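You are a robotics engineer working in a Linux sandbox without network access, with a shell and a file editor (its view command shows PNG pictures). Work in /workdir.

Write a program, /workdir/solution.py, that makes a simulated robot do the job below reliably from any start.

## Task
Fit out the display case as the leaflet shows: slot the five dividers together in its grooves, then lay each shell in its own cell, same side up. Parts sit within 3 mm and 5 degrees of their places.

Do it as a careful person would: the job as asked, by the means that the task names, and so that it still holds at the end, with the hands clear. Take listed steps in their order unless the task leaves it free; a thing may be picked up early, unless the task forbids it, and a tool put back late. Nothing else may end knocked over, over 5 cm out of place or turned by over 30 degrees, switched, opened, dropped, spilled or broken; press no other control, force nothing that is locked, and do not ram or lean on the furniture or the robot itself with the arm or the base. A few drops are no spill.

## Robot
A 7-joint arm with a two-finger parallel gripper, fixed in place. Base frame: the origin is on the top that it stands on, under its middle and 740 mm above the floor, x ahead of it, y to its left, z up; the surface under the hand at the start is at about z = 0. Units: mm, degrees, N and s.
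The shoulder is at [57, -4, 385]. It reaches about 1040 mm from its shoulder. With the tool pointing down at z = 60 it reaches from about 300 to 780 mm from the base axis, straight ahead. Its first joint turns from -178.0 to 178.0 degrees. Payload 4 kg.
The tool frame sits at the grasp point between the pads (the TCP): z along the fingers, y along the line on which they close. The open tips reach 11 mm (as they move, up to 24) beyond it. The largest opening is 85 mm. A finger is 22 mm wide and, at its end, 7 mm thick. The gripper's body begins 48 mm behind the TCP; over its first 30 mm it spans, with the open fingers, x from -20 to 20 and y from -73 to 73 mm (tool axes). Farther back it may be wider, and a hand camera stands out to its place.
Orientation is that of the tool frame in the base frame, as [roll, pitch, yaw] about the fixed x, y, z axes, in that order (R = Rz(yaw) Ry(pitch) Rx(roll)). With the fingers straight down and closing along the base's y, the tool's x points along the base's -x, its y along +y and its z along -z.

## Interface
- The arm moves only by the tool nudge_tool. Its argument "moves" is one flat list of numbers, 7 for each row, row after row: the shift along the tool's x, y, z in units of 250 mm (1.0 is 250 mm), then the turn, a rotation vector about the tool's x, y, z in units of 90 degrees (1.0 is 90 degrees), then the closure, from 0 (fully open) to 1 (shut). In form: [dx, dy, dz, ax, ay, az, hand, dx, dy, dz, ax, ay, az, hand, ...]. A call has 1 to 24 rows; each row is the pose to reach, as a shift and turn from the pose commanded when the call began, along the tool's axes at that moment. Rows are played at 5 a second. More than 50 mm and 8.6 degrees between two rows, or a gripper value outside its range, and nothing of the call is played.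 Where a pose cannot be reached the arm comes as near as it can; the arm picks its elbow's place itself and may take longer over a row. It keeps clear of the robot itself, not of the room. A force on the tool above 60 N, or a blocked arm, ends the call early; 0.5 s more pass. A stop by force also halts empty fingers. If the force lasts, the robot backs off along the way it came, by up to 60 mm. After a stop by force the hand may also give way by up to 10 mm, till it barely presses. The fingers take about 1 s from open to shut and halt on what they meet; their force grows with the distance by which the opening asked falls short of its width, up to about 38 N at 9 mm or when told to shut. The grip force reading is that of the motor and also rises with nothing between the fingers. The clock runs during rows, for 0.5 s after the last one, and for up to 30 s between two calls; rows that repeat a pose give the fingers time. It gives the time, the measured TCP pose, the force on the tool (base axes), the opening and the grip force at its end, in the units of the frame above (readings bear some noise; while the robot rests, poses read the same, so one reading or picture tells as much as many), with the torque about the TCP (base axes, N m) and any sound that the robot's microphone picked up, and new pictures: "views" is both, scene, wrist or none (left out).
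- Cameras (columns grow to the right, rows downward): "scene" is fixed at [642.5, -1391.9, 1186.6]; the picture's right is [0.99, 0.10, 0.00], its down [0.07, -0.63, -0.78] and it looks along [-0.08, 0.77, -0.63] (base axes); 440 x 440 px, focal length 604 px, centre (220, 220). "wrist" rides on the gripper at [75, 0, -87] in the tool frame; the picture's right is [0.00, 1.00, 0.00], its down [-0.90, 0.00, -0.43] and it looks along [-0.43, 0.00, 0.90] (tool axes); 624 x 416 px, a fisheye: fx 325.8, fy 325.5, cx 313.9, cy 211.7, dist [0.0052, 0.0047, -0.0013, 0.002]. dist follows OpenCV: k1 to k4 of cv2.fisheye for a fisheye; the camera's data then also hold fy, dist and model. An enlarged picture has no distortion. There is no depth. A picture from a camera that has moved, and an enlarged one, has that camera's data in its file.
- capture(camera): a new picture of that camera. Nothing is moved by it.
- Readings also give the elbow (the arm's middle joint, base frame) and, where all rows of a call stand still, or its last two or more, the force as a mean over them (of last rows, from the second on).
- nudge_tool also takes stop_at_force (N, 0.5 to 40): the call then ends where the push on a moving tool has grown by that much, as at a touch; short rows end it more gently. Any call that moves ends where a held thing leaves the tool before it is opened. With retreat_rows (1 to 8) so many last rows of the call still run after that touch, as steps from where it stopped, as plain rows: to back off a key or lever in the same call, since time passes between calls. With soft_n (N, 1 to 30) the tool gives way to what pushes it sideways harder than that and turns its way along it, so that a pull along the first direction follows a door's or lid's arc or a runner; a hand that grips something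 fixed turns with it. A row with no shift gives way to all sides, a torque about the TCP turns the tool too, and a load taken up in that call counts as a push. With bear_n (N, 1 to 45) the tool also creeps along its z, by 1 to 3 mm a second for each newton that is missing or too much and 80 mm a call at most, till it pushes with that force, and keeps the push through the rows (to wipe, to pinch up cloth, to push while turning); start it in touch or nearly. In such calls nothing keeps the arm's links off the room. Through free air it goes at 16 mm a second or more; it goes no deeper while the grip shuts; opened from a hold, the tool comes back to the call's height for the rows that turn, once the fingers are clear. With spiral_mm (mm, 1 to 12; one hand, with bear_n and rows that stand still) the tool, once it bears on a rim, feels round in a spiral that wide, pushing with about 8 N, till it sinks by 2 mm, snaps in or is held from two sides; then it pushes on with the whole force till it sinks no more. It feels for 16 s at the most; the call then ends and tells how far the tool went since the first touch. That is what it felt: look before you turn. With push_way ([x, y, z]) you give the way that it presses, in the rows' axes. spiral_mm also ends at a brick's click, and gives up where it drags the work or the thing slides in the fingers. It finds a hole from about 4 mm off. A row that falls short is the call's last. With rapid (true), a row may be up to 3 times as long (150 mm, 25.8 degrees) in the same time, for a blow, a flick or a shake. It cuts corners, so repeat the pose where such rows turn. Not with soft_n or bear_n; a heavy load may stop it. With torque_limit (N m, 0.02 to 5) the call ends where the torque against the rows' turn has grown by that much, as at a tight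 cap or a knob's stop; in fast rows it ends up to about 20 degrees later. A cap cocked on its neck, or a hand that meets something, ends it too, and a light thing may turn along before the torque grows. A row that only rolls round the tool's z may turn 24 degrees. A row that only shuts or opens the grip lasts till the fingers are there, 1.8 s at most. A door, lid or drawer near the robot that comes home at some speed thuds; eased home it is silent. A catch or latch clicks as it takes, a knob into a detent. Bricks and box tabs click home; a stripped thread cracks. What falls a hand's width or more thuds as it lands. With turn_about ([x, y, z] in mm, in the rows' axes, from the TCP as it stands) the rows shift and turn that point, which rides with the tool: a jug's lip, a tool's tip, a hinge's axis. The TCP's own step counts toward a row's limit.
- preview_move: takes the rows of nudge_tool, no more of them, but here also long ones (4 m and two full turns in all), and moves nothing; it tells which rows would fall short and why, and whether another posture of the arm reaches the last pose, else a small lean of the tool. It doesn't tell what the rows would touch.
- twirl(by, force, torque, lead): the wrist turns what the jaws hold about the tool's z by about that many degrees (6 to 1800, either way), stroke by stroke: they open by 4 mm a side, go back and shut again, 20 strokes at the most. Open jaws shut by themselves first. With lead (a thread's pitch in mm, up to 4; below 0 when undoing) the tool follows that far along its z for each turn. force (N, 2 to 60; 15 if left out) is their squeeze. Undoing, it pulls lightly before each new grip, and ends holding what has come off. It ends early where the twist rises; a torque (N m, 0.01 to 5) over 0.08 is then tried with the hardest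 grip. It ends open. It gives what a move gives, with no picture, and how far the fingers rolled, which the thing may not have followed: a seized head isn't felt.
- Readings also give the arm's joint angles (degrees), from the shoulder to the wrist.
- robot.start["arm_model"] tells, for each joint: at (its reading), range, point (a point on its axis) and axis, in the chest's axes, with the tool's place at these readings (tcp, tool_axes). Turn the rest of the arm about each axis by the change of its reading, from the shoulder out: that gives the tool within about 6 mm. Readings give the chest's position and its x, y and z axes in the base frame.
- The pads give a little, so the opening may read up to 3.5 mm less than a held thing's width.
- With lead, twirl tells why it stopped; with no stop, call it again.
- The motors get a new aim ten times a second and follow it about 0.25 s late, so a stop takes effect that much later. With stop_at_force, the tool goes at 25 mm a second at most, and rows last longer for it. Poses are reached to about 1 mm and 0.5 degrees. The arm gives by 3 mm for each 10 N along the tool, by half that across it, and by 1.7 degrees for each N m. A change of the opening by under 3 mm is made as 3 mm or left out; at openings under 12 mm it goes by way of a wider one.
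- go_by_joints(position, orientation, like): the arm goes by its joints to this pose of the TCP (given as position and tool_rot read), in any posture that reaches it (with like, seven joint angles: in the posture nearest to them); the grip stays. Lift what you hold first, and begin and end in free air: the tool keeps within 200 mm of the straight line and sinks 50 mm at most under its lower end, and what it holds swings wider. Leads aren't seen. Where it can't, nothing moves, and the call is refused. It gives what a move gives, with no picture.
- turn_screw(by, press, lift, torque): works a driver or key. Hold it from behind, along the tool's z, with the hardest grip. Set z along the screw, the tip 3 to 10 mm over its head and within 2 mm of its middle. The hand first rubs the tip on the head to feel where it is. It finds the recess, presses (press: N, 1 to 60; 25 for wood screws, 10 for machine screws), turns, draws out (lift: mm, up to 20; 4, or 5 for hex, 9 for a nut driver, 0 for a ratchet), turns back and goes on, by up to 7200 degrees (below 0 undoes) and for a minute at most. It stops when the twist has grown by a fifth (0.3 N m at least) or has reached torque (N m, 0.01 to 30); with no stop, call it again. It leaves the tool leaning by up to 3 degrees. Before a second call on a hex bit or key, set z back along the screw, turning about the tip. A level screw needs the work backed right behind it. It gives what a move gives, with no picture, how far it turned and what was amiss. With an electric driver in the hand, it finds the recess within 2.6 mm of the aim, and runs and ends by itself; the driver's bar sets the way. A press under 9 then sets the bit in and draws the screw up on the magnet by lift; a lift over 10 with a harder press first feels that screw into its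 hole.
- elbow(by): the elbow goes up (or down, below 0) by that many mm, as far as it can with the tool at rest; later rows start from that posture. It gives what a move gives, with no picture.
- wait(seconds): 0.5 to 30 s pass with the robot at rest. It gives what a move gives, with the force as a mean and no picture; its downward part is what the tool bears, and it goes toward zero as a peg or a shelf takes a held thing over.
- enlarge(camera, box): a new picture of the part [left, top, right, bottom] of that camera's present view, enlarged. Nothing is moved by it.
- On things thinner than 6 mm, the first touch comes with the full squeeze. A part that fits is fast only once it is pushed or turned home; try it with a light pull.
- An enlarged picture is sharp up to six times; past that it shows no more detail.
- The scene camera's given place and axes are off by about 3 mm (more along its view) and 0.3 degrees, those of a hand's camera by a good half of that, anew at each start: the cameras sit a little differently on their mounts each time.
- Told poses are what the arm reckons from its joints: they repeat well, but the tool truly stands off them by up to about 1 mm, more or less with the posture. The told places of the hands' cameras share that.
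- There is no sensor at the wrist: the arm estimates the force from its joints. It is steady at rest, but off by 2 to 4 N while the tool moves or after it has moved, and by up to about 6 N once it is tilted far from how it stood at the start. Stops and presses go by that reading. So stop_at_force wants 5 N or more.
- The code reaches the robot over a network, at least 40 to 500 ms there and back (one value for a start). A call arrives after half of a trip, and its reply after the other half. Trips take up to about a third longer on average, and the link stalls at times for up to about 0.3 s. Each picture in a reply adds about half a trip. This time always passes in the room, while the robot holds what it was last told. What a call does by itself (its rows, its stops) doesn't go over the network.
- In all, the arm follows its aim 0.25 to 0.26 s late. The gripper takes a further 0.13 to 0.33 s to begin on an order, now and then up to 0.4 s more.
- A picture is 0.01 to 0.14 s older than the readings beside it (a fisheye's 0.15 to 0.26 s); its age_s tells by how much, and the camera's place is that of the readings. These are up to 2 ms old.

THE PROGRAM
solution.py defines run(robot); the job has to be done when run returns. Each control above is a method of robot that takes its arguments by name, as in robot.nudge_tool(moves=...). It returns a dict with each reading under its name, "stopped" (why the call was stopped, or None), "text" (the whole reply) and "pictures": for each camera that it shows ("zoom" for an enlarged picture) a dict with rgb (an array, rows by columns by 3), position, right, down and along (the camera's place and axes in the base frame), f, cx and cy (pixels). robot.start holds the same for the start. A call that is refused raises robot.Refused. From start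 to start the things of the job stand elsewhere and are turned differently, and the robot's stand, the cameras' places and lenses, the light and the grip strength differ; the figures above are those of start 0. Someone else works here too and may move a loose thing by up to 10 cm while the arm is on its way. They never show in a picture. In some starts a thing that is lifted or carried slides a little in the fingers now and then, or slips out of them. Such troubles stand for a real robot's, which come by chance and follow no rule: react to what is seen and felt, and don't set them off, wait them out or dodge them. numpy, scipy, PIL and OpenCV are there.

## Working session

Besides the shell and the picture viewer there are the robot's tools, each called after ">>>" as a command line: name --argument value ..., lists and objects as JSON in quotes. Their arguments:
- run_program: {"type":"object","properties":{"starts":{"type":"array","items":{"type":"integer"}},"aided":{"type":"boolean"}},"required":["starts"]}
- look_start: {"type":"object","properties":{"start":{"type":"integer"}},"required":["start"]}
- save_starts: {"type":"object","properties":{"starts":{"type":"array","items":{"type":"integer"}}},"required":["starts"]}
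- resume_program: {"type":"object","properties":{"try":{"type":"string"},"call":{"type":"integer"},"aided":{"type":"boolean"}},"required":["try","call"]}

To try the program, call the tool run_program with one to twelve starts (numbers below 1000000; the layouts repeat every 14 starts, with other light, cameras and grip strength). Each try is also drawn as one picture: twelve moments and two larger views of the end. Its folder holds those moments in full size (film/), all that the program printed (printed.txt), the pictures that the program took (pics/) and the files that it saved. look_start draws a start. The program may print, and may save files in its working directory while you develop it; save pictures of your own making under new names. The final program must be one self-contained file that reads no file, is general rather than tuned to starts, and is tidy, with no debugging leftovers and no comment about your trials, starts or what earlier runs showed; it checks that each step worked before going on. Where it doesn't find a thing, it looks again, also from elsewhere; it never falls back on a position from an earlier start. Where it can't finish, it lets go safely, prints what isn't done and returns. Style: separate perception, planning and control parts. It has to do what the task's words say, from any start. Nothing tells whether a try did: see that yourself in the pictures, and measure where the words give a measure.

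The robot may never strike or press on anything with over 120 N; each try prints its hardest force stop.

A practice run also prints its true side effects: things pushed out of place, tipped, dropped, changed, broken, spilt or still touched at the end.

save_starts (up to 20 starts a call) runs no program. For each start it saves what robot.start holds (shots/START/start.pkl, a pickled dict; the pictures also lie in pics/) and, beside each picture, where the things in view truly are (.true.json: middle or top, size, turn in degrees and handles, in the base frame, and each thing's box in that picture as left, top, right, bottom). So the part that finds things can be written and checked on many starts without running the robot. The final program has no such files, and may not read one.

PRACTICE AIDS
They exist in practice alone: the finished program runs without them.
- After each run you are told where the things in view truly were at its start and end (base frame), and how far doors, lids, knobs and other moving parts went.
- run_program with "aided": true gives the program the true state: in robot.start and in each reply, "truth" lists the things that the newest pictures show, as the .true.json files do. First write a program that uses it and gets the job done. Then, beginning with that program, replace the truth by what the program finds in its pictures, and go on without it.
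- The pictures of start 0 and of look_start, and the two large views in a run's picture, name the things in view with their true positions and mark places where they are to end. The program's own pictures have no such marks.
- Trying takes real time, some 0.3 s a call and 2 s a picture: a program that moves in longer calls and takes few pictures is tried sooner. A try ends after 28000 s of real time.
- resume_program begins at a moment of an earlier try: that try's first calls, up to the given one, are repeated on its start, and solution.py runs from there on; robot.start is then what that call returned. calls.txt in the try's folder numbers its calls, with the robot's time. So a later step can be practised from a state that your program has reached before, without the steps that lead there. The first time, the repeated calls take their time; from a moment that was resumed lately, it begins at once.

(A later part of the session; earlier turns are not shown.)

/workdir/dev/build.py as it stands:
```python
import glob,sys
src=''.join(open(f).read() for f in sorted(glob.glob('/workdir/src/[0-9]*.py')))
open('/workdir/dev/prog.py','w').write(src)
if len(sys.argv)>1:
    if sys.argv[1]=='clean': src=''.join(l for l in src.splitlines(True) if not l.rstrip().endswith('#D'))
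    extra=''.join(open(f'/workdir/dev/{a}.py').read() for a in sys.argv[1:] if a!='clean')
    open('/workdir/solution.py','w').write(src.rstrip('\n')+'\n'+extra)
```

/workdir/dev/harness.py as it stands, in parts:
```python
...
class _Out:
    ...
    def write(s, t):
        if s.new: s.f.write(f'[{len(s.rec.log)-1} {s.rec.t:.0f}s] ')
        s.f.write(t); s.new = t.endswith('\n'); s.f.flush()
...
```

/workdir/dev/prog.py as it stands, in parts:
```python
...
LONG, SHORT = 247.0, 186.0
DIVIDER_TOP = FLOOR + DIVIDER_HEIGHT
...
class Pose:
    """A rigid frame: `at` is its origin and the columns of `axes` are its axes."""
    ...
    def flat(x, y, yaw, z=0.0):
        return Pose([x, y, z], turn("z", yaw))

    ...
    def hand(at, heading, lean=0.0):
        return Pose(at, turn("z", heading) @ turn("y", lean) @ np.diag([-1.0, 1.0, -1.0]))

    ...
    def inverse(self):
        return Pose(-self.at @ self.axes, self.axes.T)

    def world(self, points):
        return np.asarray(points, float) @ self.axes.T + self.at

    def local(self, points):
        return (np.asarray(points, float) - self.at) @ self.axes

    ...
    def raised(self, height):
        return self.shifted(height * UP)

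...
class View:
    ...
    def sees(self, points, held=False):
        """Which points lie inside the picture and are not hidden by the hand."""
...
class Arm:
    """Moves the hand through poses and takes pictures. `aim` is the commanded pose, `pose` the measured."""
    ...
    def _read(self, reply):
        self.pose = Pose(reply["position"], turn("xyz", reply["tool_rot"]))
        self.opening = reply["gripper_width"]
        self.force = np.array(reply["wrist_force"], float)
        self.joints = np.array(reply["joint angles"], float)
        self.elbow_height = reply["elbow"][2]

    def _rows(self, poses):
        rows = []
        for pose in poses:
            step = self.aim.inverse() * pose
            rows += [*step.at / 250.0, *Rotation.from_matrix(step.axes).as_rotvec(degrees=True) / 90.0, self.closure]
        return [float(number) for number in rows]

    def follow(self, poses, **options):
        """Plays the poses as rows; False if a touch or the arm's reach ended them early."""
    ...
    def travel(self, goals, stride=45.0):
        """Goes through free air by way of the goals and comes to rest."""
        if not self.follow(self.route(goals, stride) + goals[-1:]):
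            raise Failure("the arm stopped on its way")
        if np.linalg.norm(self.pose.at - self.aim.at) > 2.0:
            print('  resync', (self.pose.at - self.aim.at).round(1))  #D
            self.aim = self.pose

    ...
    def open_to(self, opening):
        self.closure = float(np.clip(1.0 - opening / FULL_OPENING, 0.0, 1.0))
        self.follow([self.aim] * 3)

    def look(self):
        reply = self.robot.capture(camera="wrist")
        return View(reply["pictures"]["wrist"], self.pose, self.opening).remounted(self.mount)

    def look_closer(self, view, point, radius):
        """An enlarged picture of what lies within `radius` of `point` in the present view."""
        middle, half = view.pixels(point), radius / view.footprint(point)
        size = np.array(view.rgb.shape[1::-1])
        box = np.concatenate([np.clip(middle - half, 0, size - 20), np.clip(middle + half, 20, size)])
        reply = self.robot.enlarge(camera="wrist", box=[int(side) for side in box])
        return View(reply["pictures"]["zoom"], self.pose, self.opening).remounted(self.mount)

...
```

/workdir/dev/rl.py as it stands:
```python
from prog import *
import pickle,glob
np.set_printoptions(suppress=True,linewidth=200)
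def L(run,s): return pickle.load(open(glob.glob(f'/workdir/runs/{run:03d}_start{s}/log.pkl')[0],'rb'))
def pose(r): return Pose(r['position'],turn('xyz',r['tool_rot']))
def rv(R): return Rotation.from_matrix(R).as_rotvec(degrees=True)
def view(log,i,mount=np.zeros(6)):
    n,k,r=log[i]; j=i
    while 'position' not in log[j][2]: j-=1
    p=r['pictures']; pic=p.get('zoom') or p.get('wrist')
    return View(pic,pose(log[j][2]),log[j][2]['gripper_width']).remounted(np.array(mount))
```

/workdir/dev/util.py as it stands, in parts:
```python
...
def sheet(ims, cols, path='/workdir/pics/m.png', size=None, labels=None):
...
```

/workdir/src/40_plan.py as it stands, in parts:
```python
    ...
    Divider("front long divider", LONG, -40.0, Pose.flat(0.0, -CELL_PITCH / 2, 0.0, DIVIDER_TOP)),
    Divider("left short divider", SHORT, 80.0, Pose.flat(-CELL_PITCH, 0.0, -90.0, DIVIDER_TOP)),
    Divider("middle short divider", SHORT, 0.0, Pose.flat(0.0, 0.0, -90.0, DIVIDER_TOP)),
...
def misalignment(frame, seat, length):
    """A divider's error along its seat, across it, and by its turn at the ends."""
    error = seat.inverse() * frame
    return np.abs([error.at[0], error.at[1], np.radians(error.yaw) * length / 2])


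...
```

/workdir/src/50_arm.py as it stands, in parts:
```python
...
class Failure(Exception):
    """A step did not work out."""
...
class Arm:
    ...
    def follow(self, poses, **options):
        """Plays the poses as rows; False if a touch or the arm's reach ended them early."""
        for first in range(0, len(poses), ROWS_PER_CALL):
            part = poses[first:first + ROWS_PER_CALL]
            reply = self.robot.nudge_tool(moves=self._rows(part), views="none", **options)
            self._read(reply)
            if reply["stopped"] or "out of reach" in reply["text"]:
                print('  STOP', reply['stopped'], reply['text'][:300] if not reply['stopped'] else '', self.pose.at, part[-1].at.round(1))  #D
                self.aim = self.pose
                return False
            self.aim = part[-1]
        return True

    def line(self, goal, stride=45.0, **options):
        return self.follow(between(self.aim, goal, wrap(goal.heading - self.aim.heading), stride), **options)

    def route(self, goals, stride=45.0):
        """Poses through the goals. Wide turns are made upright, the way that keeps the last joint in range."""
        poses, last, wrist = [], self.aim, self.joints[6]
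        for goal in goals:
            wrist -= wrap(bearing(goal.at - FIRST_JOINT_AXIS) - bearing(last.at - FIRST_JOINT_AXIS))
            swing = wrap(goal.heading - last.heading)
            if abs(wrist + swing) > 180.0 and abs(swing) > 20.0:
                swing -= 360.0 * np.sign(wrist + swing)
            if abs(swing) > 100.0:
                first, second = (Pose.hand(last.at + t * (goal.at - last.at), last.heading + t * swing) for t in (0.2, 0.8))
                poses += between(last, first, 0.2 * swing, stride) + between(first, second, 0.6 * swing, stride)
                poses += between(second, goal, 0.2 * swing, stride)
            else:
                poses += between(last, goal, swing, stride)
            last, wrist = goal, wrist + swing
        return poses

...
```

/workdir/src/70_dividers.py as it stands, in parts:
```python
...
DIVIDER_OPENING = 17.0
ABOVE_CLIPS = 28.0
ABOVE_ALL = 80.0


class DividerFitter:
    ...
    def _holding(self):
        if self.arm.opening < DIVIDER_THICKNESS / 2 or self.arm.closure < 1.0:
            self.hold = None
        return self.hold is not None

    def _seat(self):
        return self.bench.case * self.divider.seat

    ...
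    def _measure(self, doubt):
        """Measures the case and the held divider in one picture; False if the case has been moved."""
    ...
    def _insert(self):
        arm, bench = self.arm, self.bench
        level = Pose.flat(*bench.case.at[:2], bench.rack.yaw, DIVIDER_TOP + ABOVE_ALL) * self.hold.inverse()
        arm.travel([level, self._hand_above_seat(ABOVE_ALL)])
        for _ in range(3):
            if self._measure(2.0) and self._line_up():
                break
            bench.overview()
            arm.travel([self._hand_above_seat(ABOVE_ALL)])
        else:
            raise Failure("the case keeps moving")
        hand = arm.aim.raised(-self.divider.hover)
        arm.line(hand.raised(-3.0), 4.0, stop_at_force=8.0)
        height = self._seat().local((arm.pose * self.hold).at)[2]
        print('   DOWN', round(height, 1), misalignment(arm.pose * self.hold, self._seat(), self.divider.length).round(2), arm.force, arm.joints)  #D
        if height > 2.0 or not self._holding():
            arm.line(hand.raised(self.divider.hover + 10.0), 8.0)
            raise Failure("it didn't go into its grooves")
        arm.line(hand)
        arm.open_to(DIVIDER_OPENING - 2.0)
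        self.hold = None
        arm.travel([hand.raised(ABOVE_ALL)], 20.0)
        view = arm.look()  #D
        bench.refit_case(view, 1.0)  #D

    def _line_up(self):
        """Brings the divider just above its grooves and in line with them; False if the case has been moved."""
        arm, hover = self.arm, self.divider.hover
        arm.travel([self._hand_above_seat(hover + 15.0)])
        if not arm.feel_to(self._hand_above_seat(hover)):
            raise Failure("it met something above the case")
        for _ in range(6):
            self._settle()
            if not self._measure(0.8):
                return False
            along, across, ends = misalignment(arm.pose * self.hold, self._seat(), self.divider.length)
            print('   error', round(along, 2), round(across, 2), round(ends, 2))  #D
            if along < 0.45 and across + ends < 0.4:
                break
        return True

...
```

```bash
cd /workdir; cat runs/015_start200/out.txt | cut -c1-260; echo; cat runs/015_start203/out.txt | cut -c1-260
```

```text
[6 12s] overview 0.81 (array([480., -68.]), -48.0) (array([253., 145.]), -45.0) (array([ 680., -254.]), -45.0)
[15 30s] mount [0.56, -3.82, 0.3, 0.18, 3.08, 1.31, -0.07, 0.03, 0.06, 0.02, 0.11, -0.17, 0.03, -0.0, -0.14, -0.03, 0.04, 0.06, -0.0, -0.15, 0.24] 0.93
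[17 36s]    hub [-22.8  38.6 -19.  109.6  21.   35.2 125.3]
[19 39s] DIVIDER back long divider (-35.0, 15.0)
[21 42s]    rack [-3.8  -2.71] 0.3 0.71
[23 44s]    seen [ 0. -2.  0.] 1.0 [ 13.   47.8 -20.2 136.6  10.5   2.3  97.1]
[30 55s]    case [-0.04  0.34] 0.01 0.94
[30 55s]    held [0.   0.83 0.  ] 0.83 2.140811322960559
[43 73s]    case [ 0.21 -0.09] 0.0 0.92
[43 73s]    held [ 0.    0.09 -0.  ] 0.94 -0.0049372772561184775
[43 73s]    error 0.84 0.54 0.1
[49 81s]    case [ 0.03 -0.07] 0.04 0.97
[49 81s]    held [0. 0. 0.] 0.94 -0.1130657983955814
[49 81s]    error 0.13 0.01 0.11
[50 84s]   STOP stopped in row 6: the force on the tool changed by as much as was asked; the commanded pose now lies on the row's line, as far along as the tool got  [479.4 -28.4  40.3] [479.3 -28.5  37.5]
[50 84s]    DOWN -0.3 [0.13 0.28 0.11] [-0.4  0.5  1.3] [-26.2  59.2 -24.6  98.2  19.   39.4 126.9]
[54 89s]    case [-0.28 -0.  ] -0.04 0.96
[56 92s]    hub [-20.2  37.9 -15.  109.9  16.4  34.1 129.8]
[60 94s] DIVIDER front long divider (-25.0, 25.0)
[62 98s]    rack [0.01 0.39] -0.03 0.67
[64 100s]    seen [ 0.  -2.5  0. ] 1.0 [ -9.8  54.1 -24.  143.9   6.2   0.5 121.8]
[71 112s]    case [ 0.08 -0.41] 0.03 0.97
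[71 112s]    held [0.   0.78 0.  ] 0.98 2.540414724349077
[81 125s]    case [0.22 0.29] 0.0 0.97
[81 125s]    held [-0.   -0.06  0.  ] 1.0 -0.03635156972264042
[81 125s]    error 0.39 0.5 0.06
[87 133s]    case [ 0.12 -0.11] 0.04 0.97
[87 133s]    held [-0.    0.05  0.  ] 1.0 0.01925833880125083
[87 133s]    error 0.39 0.09 0.06
[88 136s]    DOWN -0.1 [0.21 0.17 0.06] [-0.6  0.1  8.6] [-34.4  62.  -22.7  93.6  11.4  49.5 142.6]
[92 141s]    case [-0.24 -0.01] -0.05 0.96
[94 145s]    hub [-12.8  36.8  -4.5 110.    5.3  33.5 140.1]
[96 146s] DIVIDER left short divider (-5.0, 12.0)
[98 149s]    rack [ 0.79 -2.21] -0.13 0.72
[100 151s]    seen [-0.  -0.3  0. ] 1.0 [ 18.   46.  -13.6 129.1  -9.4   9.7 116.7]
[107 165s]    case [ 0.68 -0.38] 0.03 0.79
[107 165s]    held [-0.    0.92  0.  ] 1.0 0.6528427156555523
[118 180s]    case [-0.25 -0.81] -0.17 0.86
[118 180s]    held [-0.   -0.32  0.  ] 1.0 0.29336970966733134
[118 180s]    error 0.17 0.16 0.12
[119 183s]   STOP stopped in row 6: the force on the tool changed by as much as was asked; the commanded pose now lies on the row's line, as far along as the tool got  [436.8 -25.3  49.9] [436.9 -25.7  37.3]
[119 183s]    DOWN 9.6 [0.51 0.4  0.15] [-0.7  0.6  0.3] [-23.7  49.8 -16.  127.3 -40.6  -3.5  96.9]
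[120 184s] left short divider: it didn't go into its grooves
[124 196s]    rack [0.14 1.05] 0.16 0.66
[126 200s]   STOP stopped in row 5: the force on the tool changed by as much as was asked; the commanded pose now lies on the row's line, as far along as the tool got  [285.5 183.4  58.3] [286.  183.6  37.3]
[126 200s]    stood [-0.5 -0.2 18. ] [ 0.6  0.3 -0.1]
[130 209s]    hub [  21.6   44.4   48.1  111.4  -46.5   45.9 -171.5]
[132 211s] DIVIDER left short divider (-5.0, 12.0)
[134 214s]    rack [-0.2  -0.02] 0.04 0.65
[136 216s]    seen [-0.  -0.4  0. ] 0.94 [  66.6   60.7   58.8  135.2  -84.7   59.7 -167.3]
[144 235s]    case [-0.27  0.87] 0.06 0.82
[144 235s]    held [ 0.   -0.18  0.  ] 0.42 None
[144 235s] left short divider: it has shifted in the fingers
[146 241s]    rack [-0.95  0.95] -0.09 0.64
[148 245s]   STOP stopped in row 6: the force on the tool changed by as much as was asked; the commanded pose now lies on the row's line, as far along as the tool got  [287.4 184.3  40.6] [287.5 184.3  38.1]
[148 245s]    stood [-0.1  0.  -0.5] [-0.2 -0.4  1.8]
[152 253s]    hub [-24.2  38.8 -21.  109.5  23.   35.7 123.9]
[154 254s] DIVIDER left short divider (-5.0, 12.0)
[156 258s]    rack [ 0.58 -0.12] -0.02 0.66
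[158 260s]    seen [0.  0.8 0. ] 0.76 [ 13.4  46.4 -18.1 132.7  15.3   6.5  93.5]
[165 273s]    case [0.02 0.19] 0.09 0.77
[165 273s]    held [-0.   -0.04  0.  ] 0.47 -3.176754687616637
[165 273s] left short divider: it has shifted in the fingers
[167 279s]    rack [-0.03 -0.24] 0.0 0.64
[169 284s]   STOP stopped in row 6: the force on the tool changed by as much as was asked; the commanded pose now lies on the row's line, as far along as the tool got  [288.3 183.7  40.8] [287.6 183.6  38.2]
[169 284s]    stood [ 0.7  0.1 -0.4] [-1.8  0.8  1.1]
[173 292s]    hub [-20.8  37.9 -15.9 109.7  17.5  34.7 128.9]
[175 293s] DIVIDER left short divider (-5.0, 12.0)
[177 296s]    rack [0.06 0.33] 0.1 0.65
[179 298s]    seen [-0.   0.5  0. ] 0.78 [ 14.5  46.2 -16.8 132.7   8.6   6.4  99.8]
[186 312s]    case [ 0.23 -0.09] -0.06 0.78
[186 312s]    held [0.   0.34 0.  ] 0.53 None
[186 312s] left short divider: it has shifted in the fingers
[186 312s] not done: left short divider

[6 12s] overview 0.83 (array([385., 300.]), -0.5) (array([ 79., 307.]), 2.0) (array([659., 295.]), -1.0)
[15 28s] mount [0.42, -1.27, 0.17, -0.28, 1.46, 1.74, 0.04, -0.02, -0.1, -0.02, 0.01, -0.09, -0.01, 0.05, -0.23, -0.07, -0.09, 0.1, 0.09, 0.04, 0.22] 0.93
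[17 32s]    hub [ 28.5  40.4 -20.6 105.9  21.7  37.5 120.1]
[19 35s] DIVIDER back long divider (-35.0, 15.0)
[21 37s]    rack [-2.47 -1.88] 0.51 0.71
[23 39s]    seen [-0. -2.  0.] 1.0 [ 62.3  49.1 -22.7 124.4  10.6  13.   93.7]
[30 48s]    case [0.67 0.1 ] 0.06 0.93
[30 48s]    held [0.   0.57 0.  ] 0.97 2.2965953652005027
[36 55s]    case [ 0.03 -0.01] 0.01 0.97
[36 55s]    held [-0.   -0.05  0.  ] 0.97 -0.5734268563572016
[36 55s]    error 0.74 0.02 0.1
[39 57s]    case [-0.11  0.04] -0.04 0.97
[39 57s]    held [ 0.    0.07 -0.  ] 0.94 0.08018383385579853
[39 57s]    error 0.08 0.05 0.19
[40 59s]    DOWN 0.1 [0.32 0.15 0.25] [ 0.  -2.   8.1] [ 25.9  60.2 -24.7  94.5  17.6  41.  124.2]
[44 63s]    case [-0.39 -0.33] -0.02 0.94
[46 66s]    hub [ 32.8  39.4 -14.1 105.9  14.8  36.7 126.6]
[53 68s] DIVIDER front long divider (30.0, 25.0)
[55 70s]    rack [-0.55  0.34] -0.15 0.74
[57 72s]    seen [ 0.  -2.5  0. ] 1.0 [ 35.7  52.8 -26.  128.3   2.4  17.6 125.2]
[64 81s]    rack [-0.15 -0.02] 0.04 0.68
[66 84s]   STOP stopped in row 6: the force on the tool changed by as much as was asked; the commanded pose now lies on the row's line, as far along as the tool got  [114.1 362.4  40.7] [114.2 361.7  37.7]
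[66 84s]    stood [-0.1  0.7  0. ] [-0.3 -0.1  1.1]
[70 91s]    hub [ 33.3  39.2 -13.4 106.   14.4  36.4 127. ]
[72 92s] DIVIDER front long divider (-35.0, 15.0)
[74 95s]    rack [ 0.63 -0.66] 0.1 0.69
[76 96s]    seen [0.  1.7 0. ] 1.0 [ 65.2  48.9 -20.2 121.2   2.1  15.4 101. ]
[83 106s]    case [0.04 0.5 ] 0.08 0.95
[83 106s]    held [0.   0.66 0.  ] 0.97 1.8415734782532525
[91 115s]    case [ 0.05 -0.19] -0.03 0.96
[91 115s]    held [-0.   -0.29  0.  ] 1.0 -0.20638303437294783
[91 115s]    error 0.05 0.15 0.34
[100 125s]    case [ 0.03 -0.09] -0.01 0.97
[100 125s]    held [0.   0.02 0.  ] 1.0 0.006143476795344327
[100 125s]    error 0.04 0.05 0.01
[101 127s]   STOP stopped in row 6: the force on the tool changed by as much as was asked; the commanded pose now lies on the row's line, as far along as the tool got  [355.  268.   40.7] [355.4 268.2  37.8]
[101 127s]    DOWN -0.1 [0.36 0.16 0.01] [-0.4  0.2  4.2] [ 23.   56.6 -19.1 102.8  12.8  35.4 132.8]
[105 131s]    case [ 0.06 -0.  ] 0.01 0.85
[107 134s]    hub [ 40.   38.3  -3.1 106.3   3.   35.5 137.4]
[109 136s] DIVIDER left short divider (-5.0, 12.0)
[111 138s]    rack [ 0.16 -0.75] 0.19 0.66
[113 140s]    seen [0.  3.3 0. ] 0.87 [ 70.1  47.7 -11.8 116.6  -8.6  19.4 112. ]
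[120 152s]    case [-0.01 -0.26] -0.05 0.88
[120 152s]    held [0.   0.41 0.  ] 1.0 1.4581986670486342
[133 166s]    case [-0.02 -0.43] -0.0 0.91
[133 166s]    held [ 0.   -0.32  0.  ] 1.0 0.09445117052825935
[133 166s]    error 0.06 0.64 0.14
[144 179s]    case [-0.03 -0.08] -0.04 0.9
[144 179s]    held [0.   0.04 0.  ] 1.0 0.07901505253397545
[144 179s]    error 0.9 0.03 0.12
[150 185s]    case [0.32 0.23] -0.02 0.9
[150 185s]    held [0.   0.06 0.  ] 1.0 -0.135628659553106
[150 185s]    error 0.21 0.33 0.09
[161 198s]    case [-0.51 -0.04] 0.02 0.93
[161 198s]    held [ 0.   -0.36  0.  ] 0.97 -0.25311065212889616
[161 198s]    error 0.49 0.22 0.13
[170 208s]    case [ 0.22 -0.16] 0.01 0.91
[170 208s]    held [-0.    0.24  0.  ] 1.0 0.41557550330725235
[170 208s]    error 0.34 0.04 0.05
[171 210s]   STOP stopped in row 6: the force on the tool changed by as much as was asked; the commanded pose now lies on the row's line, as far along as the tool got  [326.1 299.5  50.1] [325.1 300.2  37.6]
[171 210s]    DOWN 9.5 [0.93 1.04 0.05] [-0.2 -4.1  0.5] [ 32.2  49.5 -12.5 123.8 -38.   -0.4  88. ]
[172 211s] left short divider: it didn't go into its grooves
[175 222s]   STOP None time_s: 221.7
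position: [158.7, 342.0, 120.3]
tool_rot: [179.9, -12.1, -177.4]
wrist_force: [0.8, -1.2, 0.9]
ft_torque: [0.13, 0.07, 0.11]
gripper_width: 4.8
gripper_force: 38.1
joint angles: [108.7, 62.1, 72.3, 120.8, -71.3, 74.0, -174.5]
elbow: [-51.2, 358.1, 576.0]
out of reach, approached as far [158.7 342.  120.3] [ 72.6 358.5 120.6]
[175 222s] left short divider: the arm stopped on its way
[176 222s]   STOP None time_s: 222.5
position: [158.5, 342.2, 120.2]
tool_rot: [179.9, -12.1, -177.4]
wrist_force: [1.3, -0.6, 1.0]
ft_torque: [0.05, 0.09, 0.16]
gripper_width: 4.8
gripper_force: 38.8
joint angles: [108.7, 62.1, 72.3, 120.8, -71.4, 74.0, -174.6]
elbow: [-51.2, 358.1, 576.0]
out of reach, approached as far [158.5 342.2 120.2] [ 72.6 358.5 120.6]
[176 222s] left short divider: the arm stopped on its way
[177 223s]   STOP None time_s: 223.3
position: [158.6, 342.1, 120.1]
tool_rot: [179.9, -12.1, -177.4]
wrist_force: [1.3, -0.6, 1.0]
ft_torque: [0.04, 0.08, 0.17]
gripper_width: 4.8
gripper_force: 38.9
joint angles: [108.7, 62.2, 72.3, 120.8, -71.4, 74.0, -174.6]
elbow: [-51.2, 358.1, 576.0]
out of reach, approached as far [158.6 342.1 120.1] [ 72.6 358.5 120.6]
[177 223s] left short divider: the arm stopped on its way
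[178 224s]   STOP None time_s: 224.2
position: [158.6, 342.1, 120.1]
tool_rot: [179.9, -12.1, -177.4]
wrist_force: [1.3, -0.6, 1.0]
ft_torque: [0.04, 0.09, 0.17]
gripper_width: 4.8
gripper_force: 38.8
joint angles: [108.7, 62.1, 72.3, 120.8, -71.4, 74.0, -174.6]
elbow: [-51.2, 358.1, 576.0]
out of reach, approached as far [158.6 342.1 120.1] [ 72.6 358.5 120.6]
[178 224s] left short divider: the arm stopped on its way
[179 225s]   STOP None time_s: 225.0
position: [158.5, 342.1, 120.1]
tool_rot: [179.9, -12.1, -177.4]
wrist_force: [1.3, -0.6, 1.1]
ft_torque: [0.06, 0.09, 0.16]
gripper_width: 4.8
gripper_force: 38.8
joint angles: [108.7, 62.1, 72.3, 120.8, -71.4, 74.0, -174.6]
elbow: [-51.2, 358.1, 576.0]
out of reach, approached as far [158.5 342.1 120.1] [ 72.6 358.5 120.6]
[179 225s] left short divider: the arm stopped on its way
[180 226s]   STOP None time_s: 225.8
position: [158.5, 342.1, 120.1]
tool_rot: [179.9, -12.1, -177.4]
wrist_force: [1.3, -0.6, 1.1]
ft_torque: [0.06, 0.08, 0.17]
gripper_width: 4.8
gripper_force: 38.3
joint angles: [108.7, 62.1, 72.3, 120.8, -71.4, 74.0, -174.6]
elbow: [-51.2, 358.1, 576.0]
out of reach, approached as far [158.5 342.1 120.1] [ 72.6 358.5 120.6]
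[180 226s] left short divider: the arm stopped on its way
[180 226s] not done: left short divider
```

```bash
cd /workdir/dev; grep -n "" ../runs/015_start200/calls.txt | sed -n '118,128p' | cut -c1-150; cat > y1.py <<'E'

def run(robot):
    arm = Arm(robot)
    print(arm.pose.at, arm.force)
    r = robot.capture(camera='wrist')
    robot.enlarge(camera='wrist', box=[250, 20, 380, 150]); robot.enlarge(camera='wrist', box=[250, 130, 380, 260])
    arm.closure = 1 - 16 / 85.2; arm.follow([arm.aim] * 3)
    h = arm.aim
    arm.travel([h.raised(70)], 20)
    case = Pose.flat(480.6, -71.0, -47.7)
    for p, hd, ln in (([-5, 0, 70], 180, 25), ([-61, -20, 100], -90, 10)):
        arm.travel([Pose.hand(case.world(p), case.yaw + hd, ln if hd != 180 else -20).raised(20)]) if hd != 180 else arm.travel([Pose.hand(case.world([-30, 0, 90]), case.yaw + 180, -25)])
        v = arm.look()
        for q in ([-61, -88, 25], [-61, -30, 25], [-61, 30, 25], [-61, 88, 25]):
            if v.sees(case.world(q)): arm.look_closer(v, case.world(q), 25)
E
python3 build.py y1 harness
```

```text
118:118 180.5 s capture
119:119 182.8 s nudge_tool
120:120 184.5 s nudge_tool
121:121 185.9 s nudge_tool
122:122 191.6 s nudge_tool
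123:123 196.5 s nudge_tool
124:124 196.8 s capture
125:125 198.3 s nudge_tool
126:126 200.4 s nudge_tool
127:127 202.2 s nudge_tool
128:128 204.3 s nudge_tool
```

>>> resume_program --try "015_start200" --call 119

```text
start 200: the program ran to its end; ended at 201 s after 17 calls; force stops 0; side effects: none; picture: runs/016_start200/film.png
truly, at the start (base frame, mm): display case middle [465.0, -82.0, 20.0], turned -48.0 degrees; long divider middle [219.0, 114.0, 19.0], turned -45.0 degrees; long divider middle [275.0, 170.0, 19.0], turned -45.0 degrees; short divider middle [190.0, 86.0, 19.0], turned -45.0 degrees; short divider middle [247.0, 142.0, 19.0], turned -45.0 degrees; short divider middle [303.0, 199.0, 19.0], turned -45.0 degrees; scallop shell middle [697.0, -236.0, 16.0], turned 29.0 degrees; cockle shell middle [655.0, -369.0, 19.0], turned 44.0 degrees; mussel shell middle [696.0, -147.0, 16.0], turned 53.0 degrees; clam shell middle [654.0, -280.0, 16.0], turned 68.0 degrees; whelk shell middle [786.0, -238.0, 18.0], turned 27.0 degrees; snail shell middle [564.0, -279.0, 19.0], turned 20.0 degrees; turret shell middle [699.0, -325.0, 16.0], turned 55.0 degrees; periwinkle shell middle [741.0, -193.0, 18.0], turned 40.0 degrees; urchin shell middle [608.0, -235.0, 18.0], turned 31.0 degrees; tiger cowrie shell middle [743.0, -282.0, 18.0], turned 66.0 degrees
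truly, at the end (base frame, mm): display case middle [465.0, -82.0, 20.0], turned -48.0 degrees; long divider middle [453.0, -92.0, 19.0], turned -48.0 degrees; long divider middle [499.0, -51.0, 19.0], turned -48.0 degrees; short divider middle [190.0, 86.0, 19.0], turned -45.0 degrees; short divider middle [247.0, 142.0, 19.0], turned -45.0 degrees; short divider middle [435.0, -27.0, 25.0], turned -138.0 degrees; scallop shell middle [697.0, -236.0, 16.0], turned 29.0 degrees; cockle shell middle [655.0, -369.0, 19.0], turned 44.0 degrees; mussel shell middle [696.0, -147.0, 16.0], turned 53.0 degrees; clam shell middle [654.0, -280.0, 16.0], turned 68.0 degrees; whelk shell middle [786.0, -238.0, 18.0], turned 27.0 degrees; snail shell middle [564.0, -279.0, 19.0], turned 20.0 degrees; turret shell middle [699.0, -325.0, 16.0], turned 55.0 degrees; periwinkle shell middle [741.0, -193.0, 18.0], turned 40.0 degrees; urchin shell middle [608.0, -235.0, 18.0], turned 31.0 degrees; tiger cowrie shell middle [743.0, -282.0, 18.0], turned 66.0 degrees
[0 0s] [436.7 -25.5  49.9] [-0.7  0.6  0.3]
```

```bash
cd /workdir/dev; python3 - <<'E'
from rl import *
from util import sheet
log=L(16,200); ims=[];lab=[]
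for i,(n,k,r) in enumerate(log):
    if n in('capture','enlarge'): ims.append(list(r['pictures'].values())[0]['rgb']); lab.append(i)
sheet(ims,4,size=400,labels=lab)
E
```

```text
(no output)
```

View /workdir/pics/m.png

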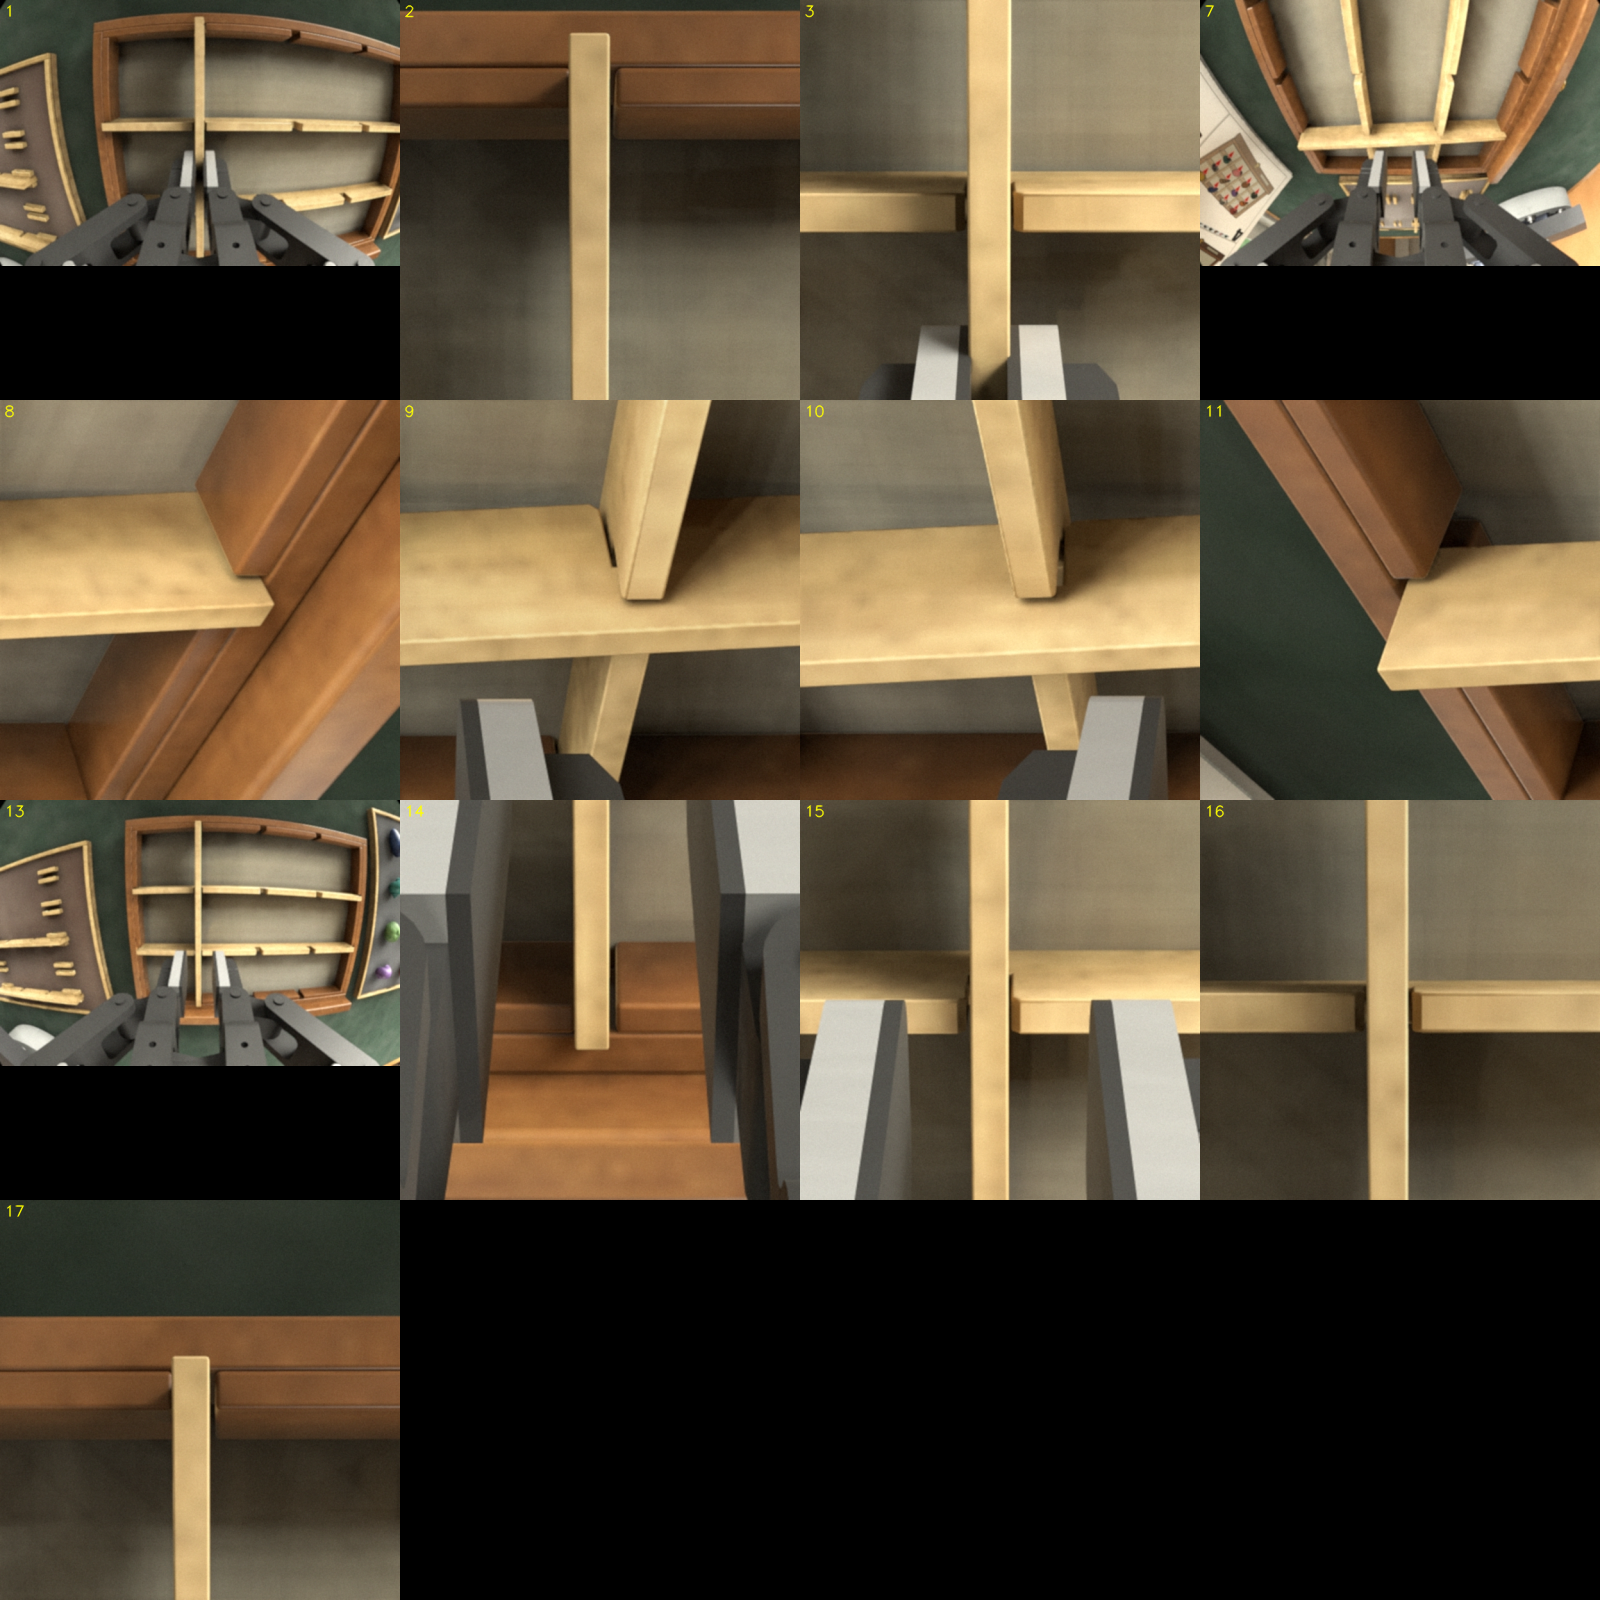

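```bash
cd /workdir/dev; cat > y1.py <<'E'

def run(robot):
    arm = Arm(robot); arm.closure = 1.0
    h = arm.aim; print(arm.pose.at, arm.force)
    for k in range(1, 12):
        r = robot.nudge_tool(moves=arm._rows([h.raised(-1.5 * k)] * 3), views='none'); arm._read(r); arm.aim = h.raised(-1.5 * k)
        print(k, (arm.pose.at - h.at).round(1), arm.force, r['ft_torque'], r['stopped'], [l for l in r['text'].splitlines() if 'sound' in l or 'hear' in l])
        if k in (3, 6): v = arm.look()
        if arm.force[2] > 25: break
    arm.look()
    arm.open_to(16); arm.travel([arm.aim.raised(70)], 20)
E
python3 build.py y1 harness; python3 - <<'E'
from rl import *
from util import sheet
log=L(16,200); ims=[list(log[i][2]['pictures'].values())[0]['rgb'] for i in (3,9,10,16)]
sheet(ims,2,size=750)
E
```

```text
(no output)
```

>>> resume_program --try "015_start200" --call 119

```text
start 200: the program ran to its end; ended at 205 s after 16 calls; force stops 0; side effects: none; picture: runs/017_start200/film.png
truly, at the start (base frame, mm): display case middle [465.0, -82.0, 20.0], turned -48.0 degrees; long divider middle [219.0, 114.0, 19.0], turned -45.0 degrees; long divider middle [275.0, 170.0, 19.0], turned -45.0 degrees; short divider middle [190.0, 86.0, 19.0], turned -45.0 degrees; short divider middle [247.0, 142.0, 19.0], turned -45.0 degrees; short divider middle [303.0, 199.0, 19.0], turned -45.0 degrees; scallop shell middle [697.0, -236.0, 16.0], turned 29.0 degrees; cockle shell middle [655.0, -369.0, 19.0], turned 44.0 degrees; mussel shell middle [696.0, -147.0, 16.0], turned 53.0 degrees; clam shell middle [654.0, -280.0, 16.0], turned 68.0 degrees; whelk shell middle [786.0, -238.0, 18.0], turned 27.0 degrees; snail shell middle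 [564.0, -279.0, 19.0], turned 20.0 degrees; turret shell middle [699.0, -325.0, 16.0], turned 55.0 degrees; periwinkle shell middle [741.0, -193.0, 18.0], turned 40.0 degrees; urchin shell middle [608.0, -235.0, 18.0], turned 31.0 degrees; tiger cowrie shell middle [743.0, -282.0, 18.0], turned 66.0 degrees
truly, at the end (base frame, mm): display case middle [465.0, -82.0, 20.0], turned -48.0 degrees; long divider middle [454.0, -92.0, 19.0], turned -48.0 degrees; long divider middle [499.0, -51.0, 19.0], turned -48.0 degrees; short divider middle [190.0, 86.0, 19.0], turned -45.0 degrees; short divider middle [247.0, 142.0, 19.0], turned -45.0 degrees; short divider middle [436.0, -26.0, 19.0], turned -138.0 degrees; scallop shell middle [697.0, -236.0, 16.0], turned 29.0 degrees; cockle shell middle [655.0, -369.0, 19.0], turned 44.0 degrees; mussel shell middle [696.0, -147.0, 16.0], turned 53.0 degrees; clam shell middle [654.0, -280.0, 16.0], turned 68.0 degrees; whelk shell middle [786.0, -238.0, 18.0], turned 27.0 degrees; snail shell middle [564.0, -279.0, 19.0], turned 20.0 degrees; turret shell middle [699.0, -325.0, 16.0], turned 55.0 degrees; periwinkle shell middle [741.0, -193.0, 18.0], turned 40.0 degrees; urchin shell middle [608.0, -235.0, 18.0], turned 31.0 degrees; tiger cowrie shell middle [743.0, -282.0, 18.0], turned 66.0 degrees
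[12 199s] 10 [  0.1  -0.2 -10.1] [-3.1  0.5 13.9] [-0.28, -0.02, 0.05] None []
[13 200s] 11 [  0.1  -0.2 -10.2] [-4.   0.5 16.7] [-0.24, -0.07, 0.04] None []
```

View /workdir/pics/m.png

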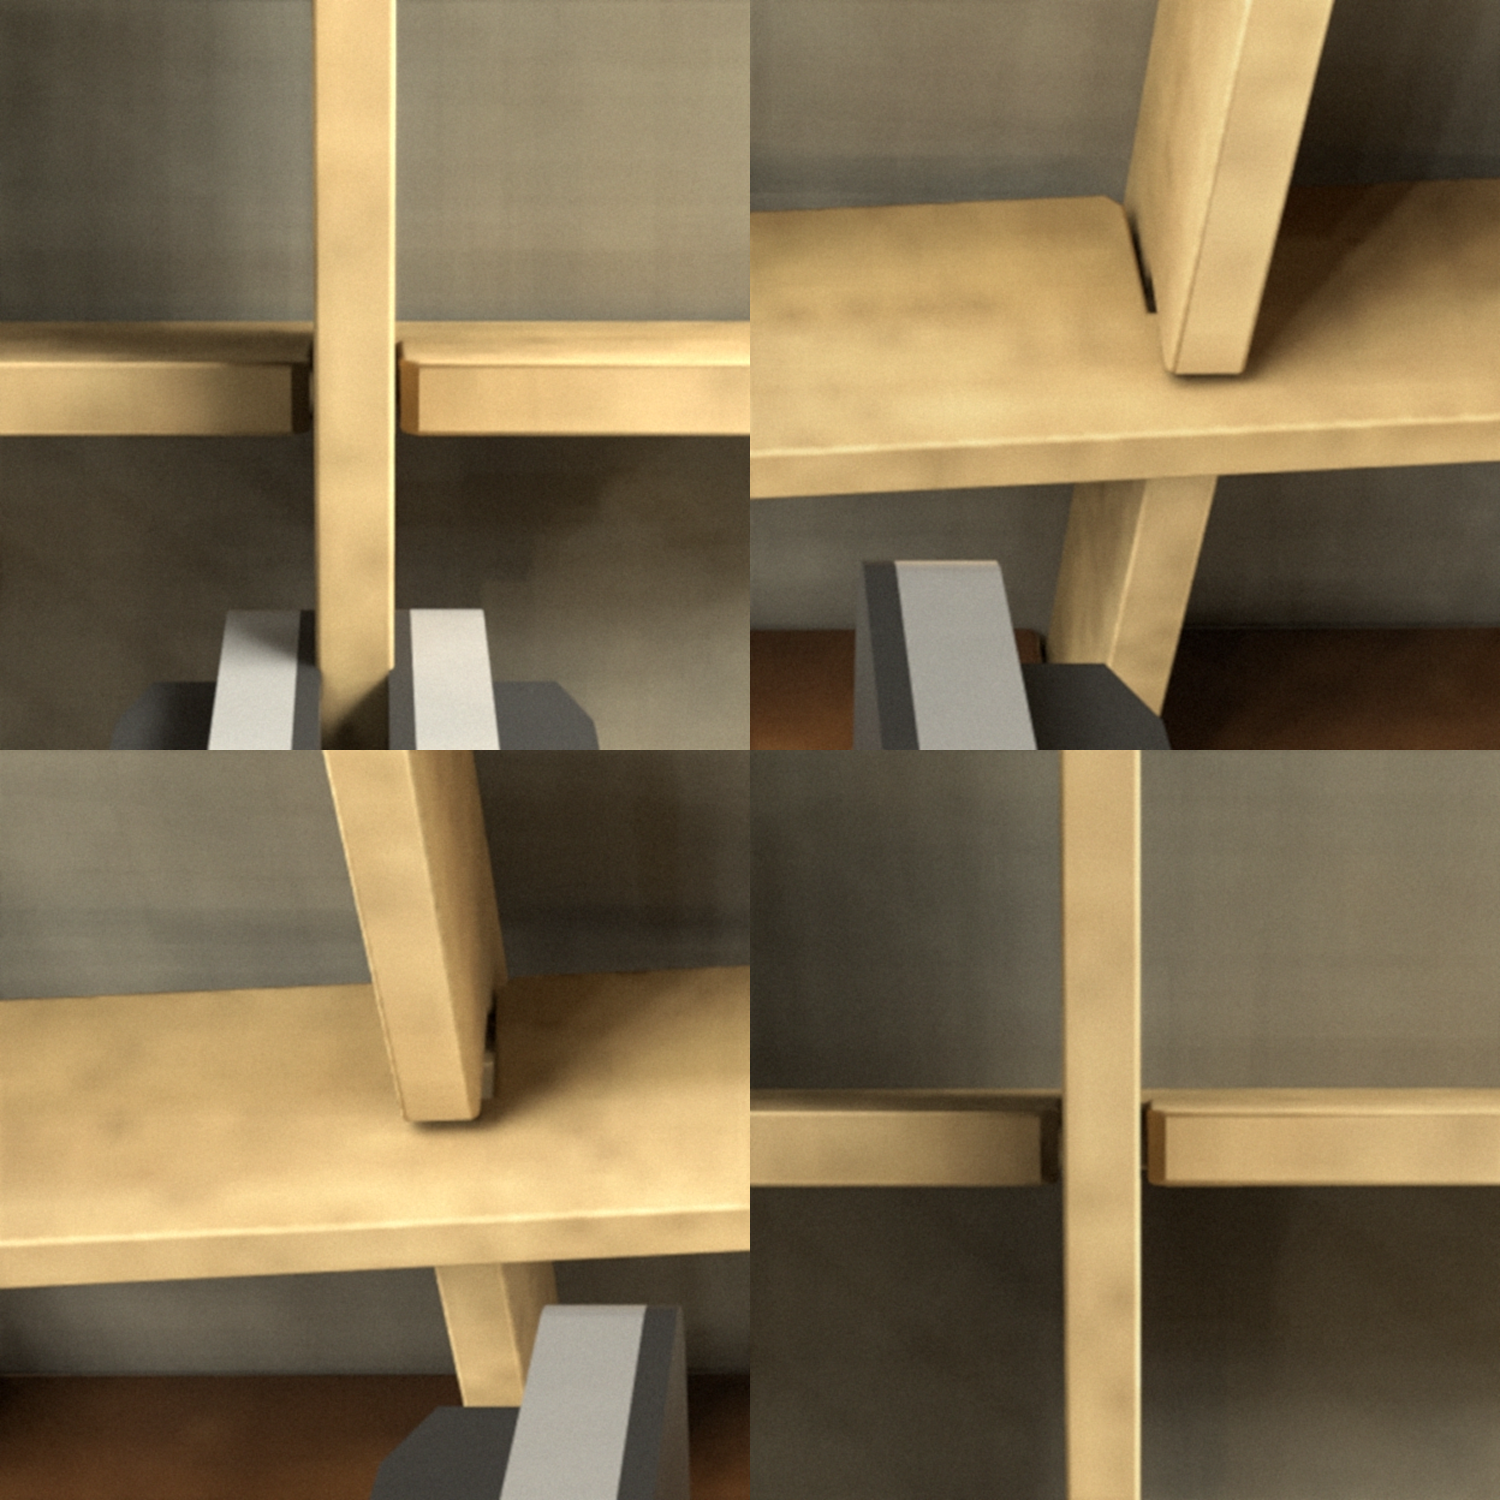

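```bash
cd /workdir; cat runs/017_start200/out.txt
```

```text
[0 0s] [436.7 -25.5  49.9] [-0.7  0.6  0.3]
[1 184s] 1 [-0.1 -0.1 -1.1] [-0.8  0.3 -0.1] [-0.16, 0.02, 0.02] None []
[2 186s] 2 [ 0.   0.3 -2.5] [-0.6  0.4  1.4] [-0.19, 0.02, 0.1] None []
[3 187s] 3 [-0.3 -0.1 -4.2] [-1.2  0.1  1.4] [-0.17, -0.07, 0.1] None []
[5 189s] 4 [-0.3 -0.2 -4.5] [-1.1  0.4  3.9] [-0.26, -0.01, 0.09] None []
[6 191s] 5 [-0.3 -0.4 -6.1] [-1.1  0.5  5.3] [-0.22, 0.02, 0.08] None []
[7 192s] 6 [-0.2 -0.2 -7.5] [-1.3 -0.2  5.4] [-0.16, -0.04, 0.05] None []
[9 194s] 7 [ 0.  -0.1 -8.1] [-2.4  0.2  6.7] [-0.11, -0.17, 0.07] None []
[10 196s] 8 [ 0.  -0.3 -9.7] [-2.6  0.7  7.3] [-0.12, -0.24, 0.08] None []
[11 197s] 9 [  0.   -0.2 -10.1] [-3.1  0.3 10.9] [-0.14, -0.22, 0.06] None []
[12 199s] 10 [  0.1  -0.2 -10.1] [-3.1  0.5 13.9] [-0.28, -0.02, 0.05] None []
[13 200s] 11 [  0.1  -0.2 -10.2] [-4.   0.5 16.7] [-0.24, -0.07, 0.04] None []
```

```bash
cd /workdir/src; python3 - <<'E'
p=open('40_plan.py').read().replace("0.0, -90.0, DIVIDER_TOP","0.0, 90.0, DIVIDER_TOP"); open('40_plan.py','w').write(p)
a=open('50_arm.py').read()
a=a.replace("poses, last, wrist = [], self.aim, self.joints[6]","poses, last = [], self.aim\n        wrist = self.joints[6] + self.joints[4] * np.cos(np.radians(self.joints[5]))")
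a=a.replace("print('  STOP', reply['stopped'], reply['text'][:300] if not reply['stopped'] else '', self.pose.at, part[-1].at.round(1))","print('  STOP', (reply['stopped'] or 'REACH')[:110], self.pose.at, part[-1].at.round(1), self.joints)")
open('50_arm.py','w').write(a)
d=open('70_dividers.py').read()
a=d.index("        hand = arm.aim.raised(-self.divider.hover)"); b=d.index("    def _line_up")
d=d[:a]+'''        hand = arm.aim.raised(-self.divider.hover)
        if not (self._enter_grooves(hand) and self._press_home(hand)):
            arm.line(hand.raised(self.divider.hover + 10.0), 8.0)
            raise Failure("it didn't go into its grooves")
        arm.open_to(DIVIDER_OPENING - 2.0)
        self.hold = None
        arm.travel([hand.raised(ABOVE_ALL)], 20.0)

    def _enter_grooves(self, hand):
        """Lowers it to just above the crossings. An end that stays on a wall tips it in the fingers."""
        before = self.hold
        if not self.arm.line(hand.raised(ABOVE_CROSSINGS), 4.0, stop_at_force=8.0):
            return False
        self.arm.follow([self.arm.aim])
        seen = self._measure(0.8)
        print('   entered', (before.inverse() * self.hold).at.round(2), self.arm.force)  #D
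        return seen and abs((before.inverse() * self.hold).at[0]) < 1.0

    def _press_home(self, hand):
        """The crossings hold by friction, so a short divider needs a firm push."""
        arm, force = self.arm, 10.0 if self.divider.length == LONG else 30.0
        arm.line(hand.raised(-2.0 - 0.4 * force), 4.0, stop_at_force=force)
        height = self._seat().local((arm.pose * self.hold).at)[2]
        print('   DOWN', round(height, 1), misalignment(arm.pose * self.hold, self._seat(), self.divider.length).round(2), arm.force, arm.joints)  #D
        return height < 2.0 and self._holding()

'''+d[b:]
d=d.replace("ABOVE_ALL = 80.0\n","ABOVE_ALL = 80.0\nABOVE_CROSSINGS = 13.0\n")
open('70_dividers.py','w').write(d)
E
cd ../dev; python3 build.py harness
```

```text
(no output)
```

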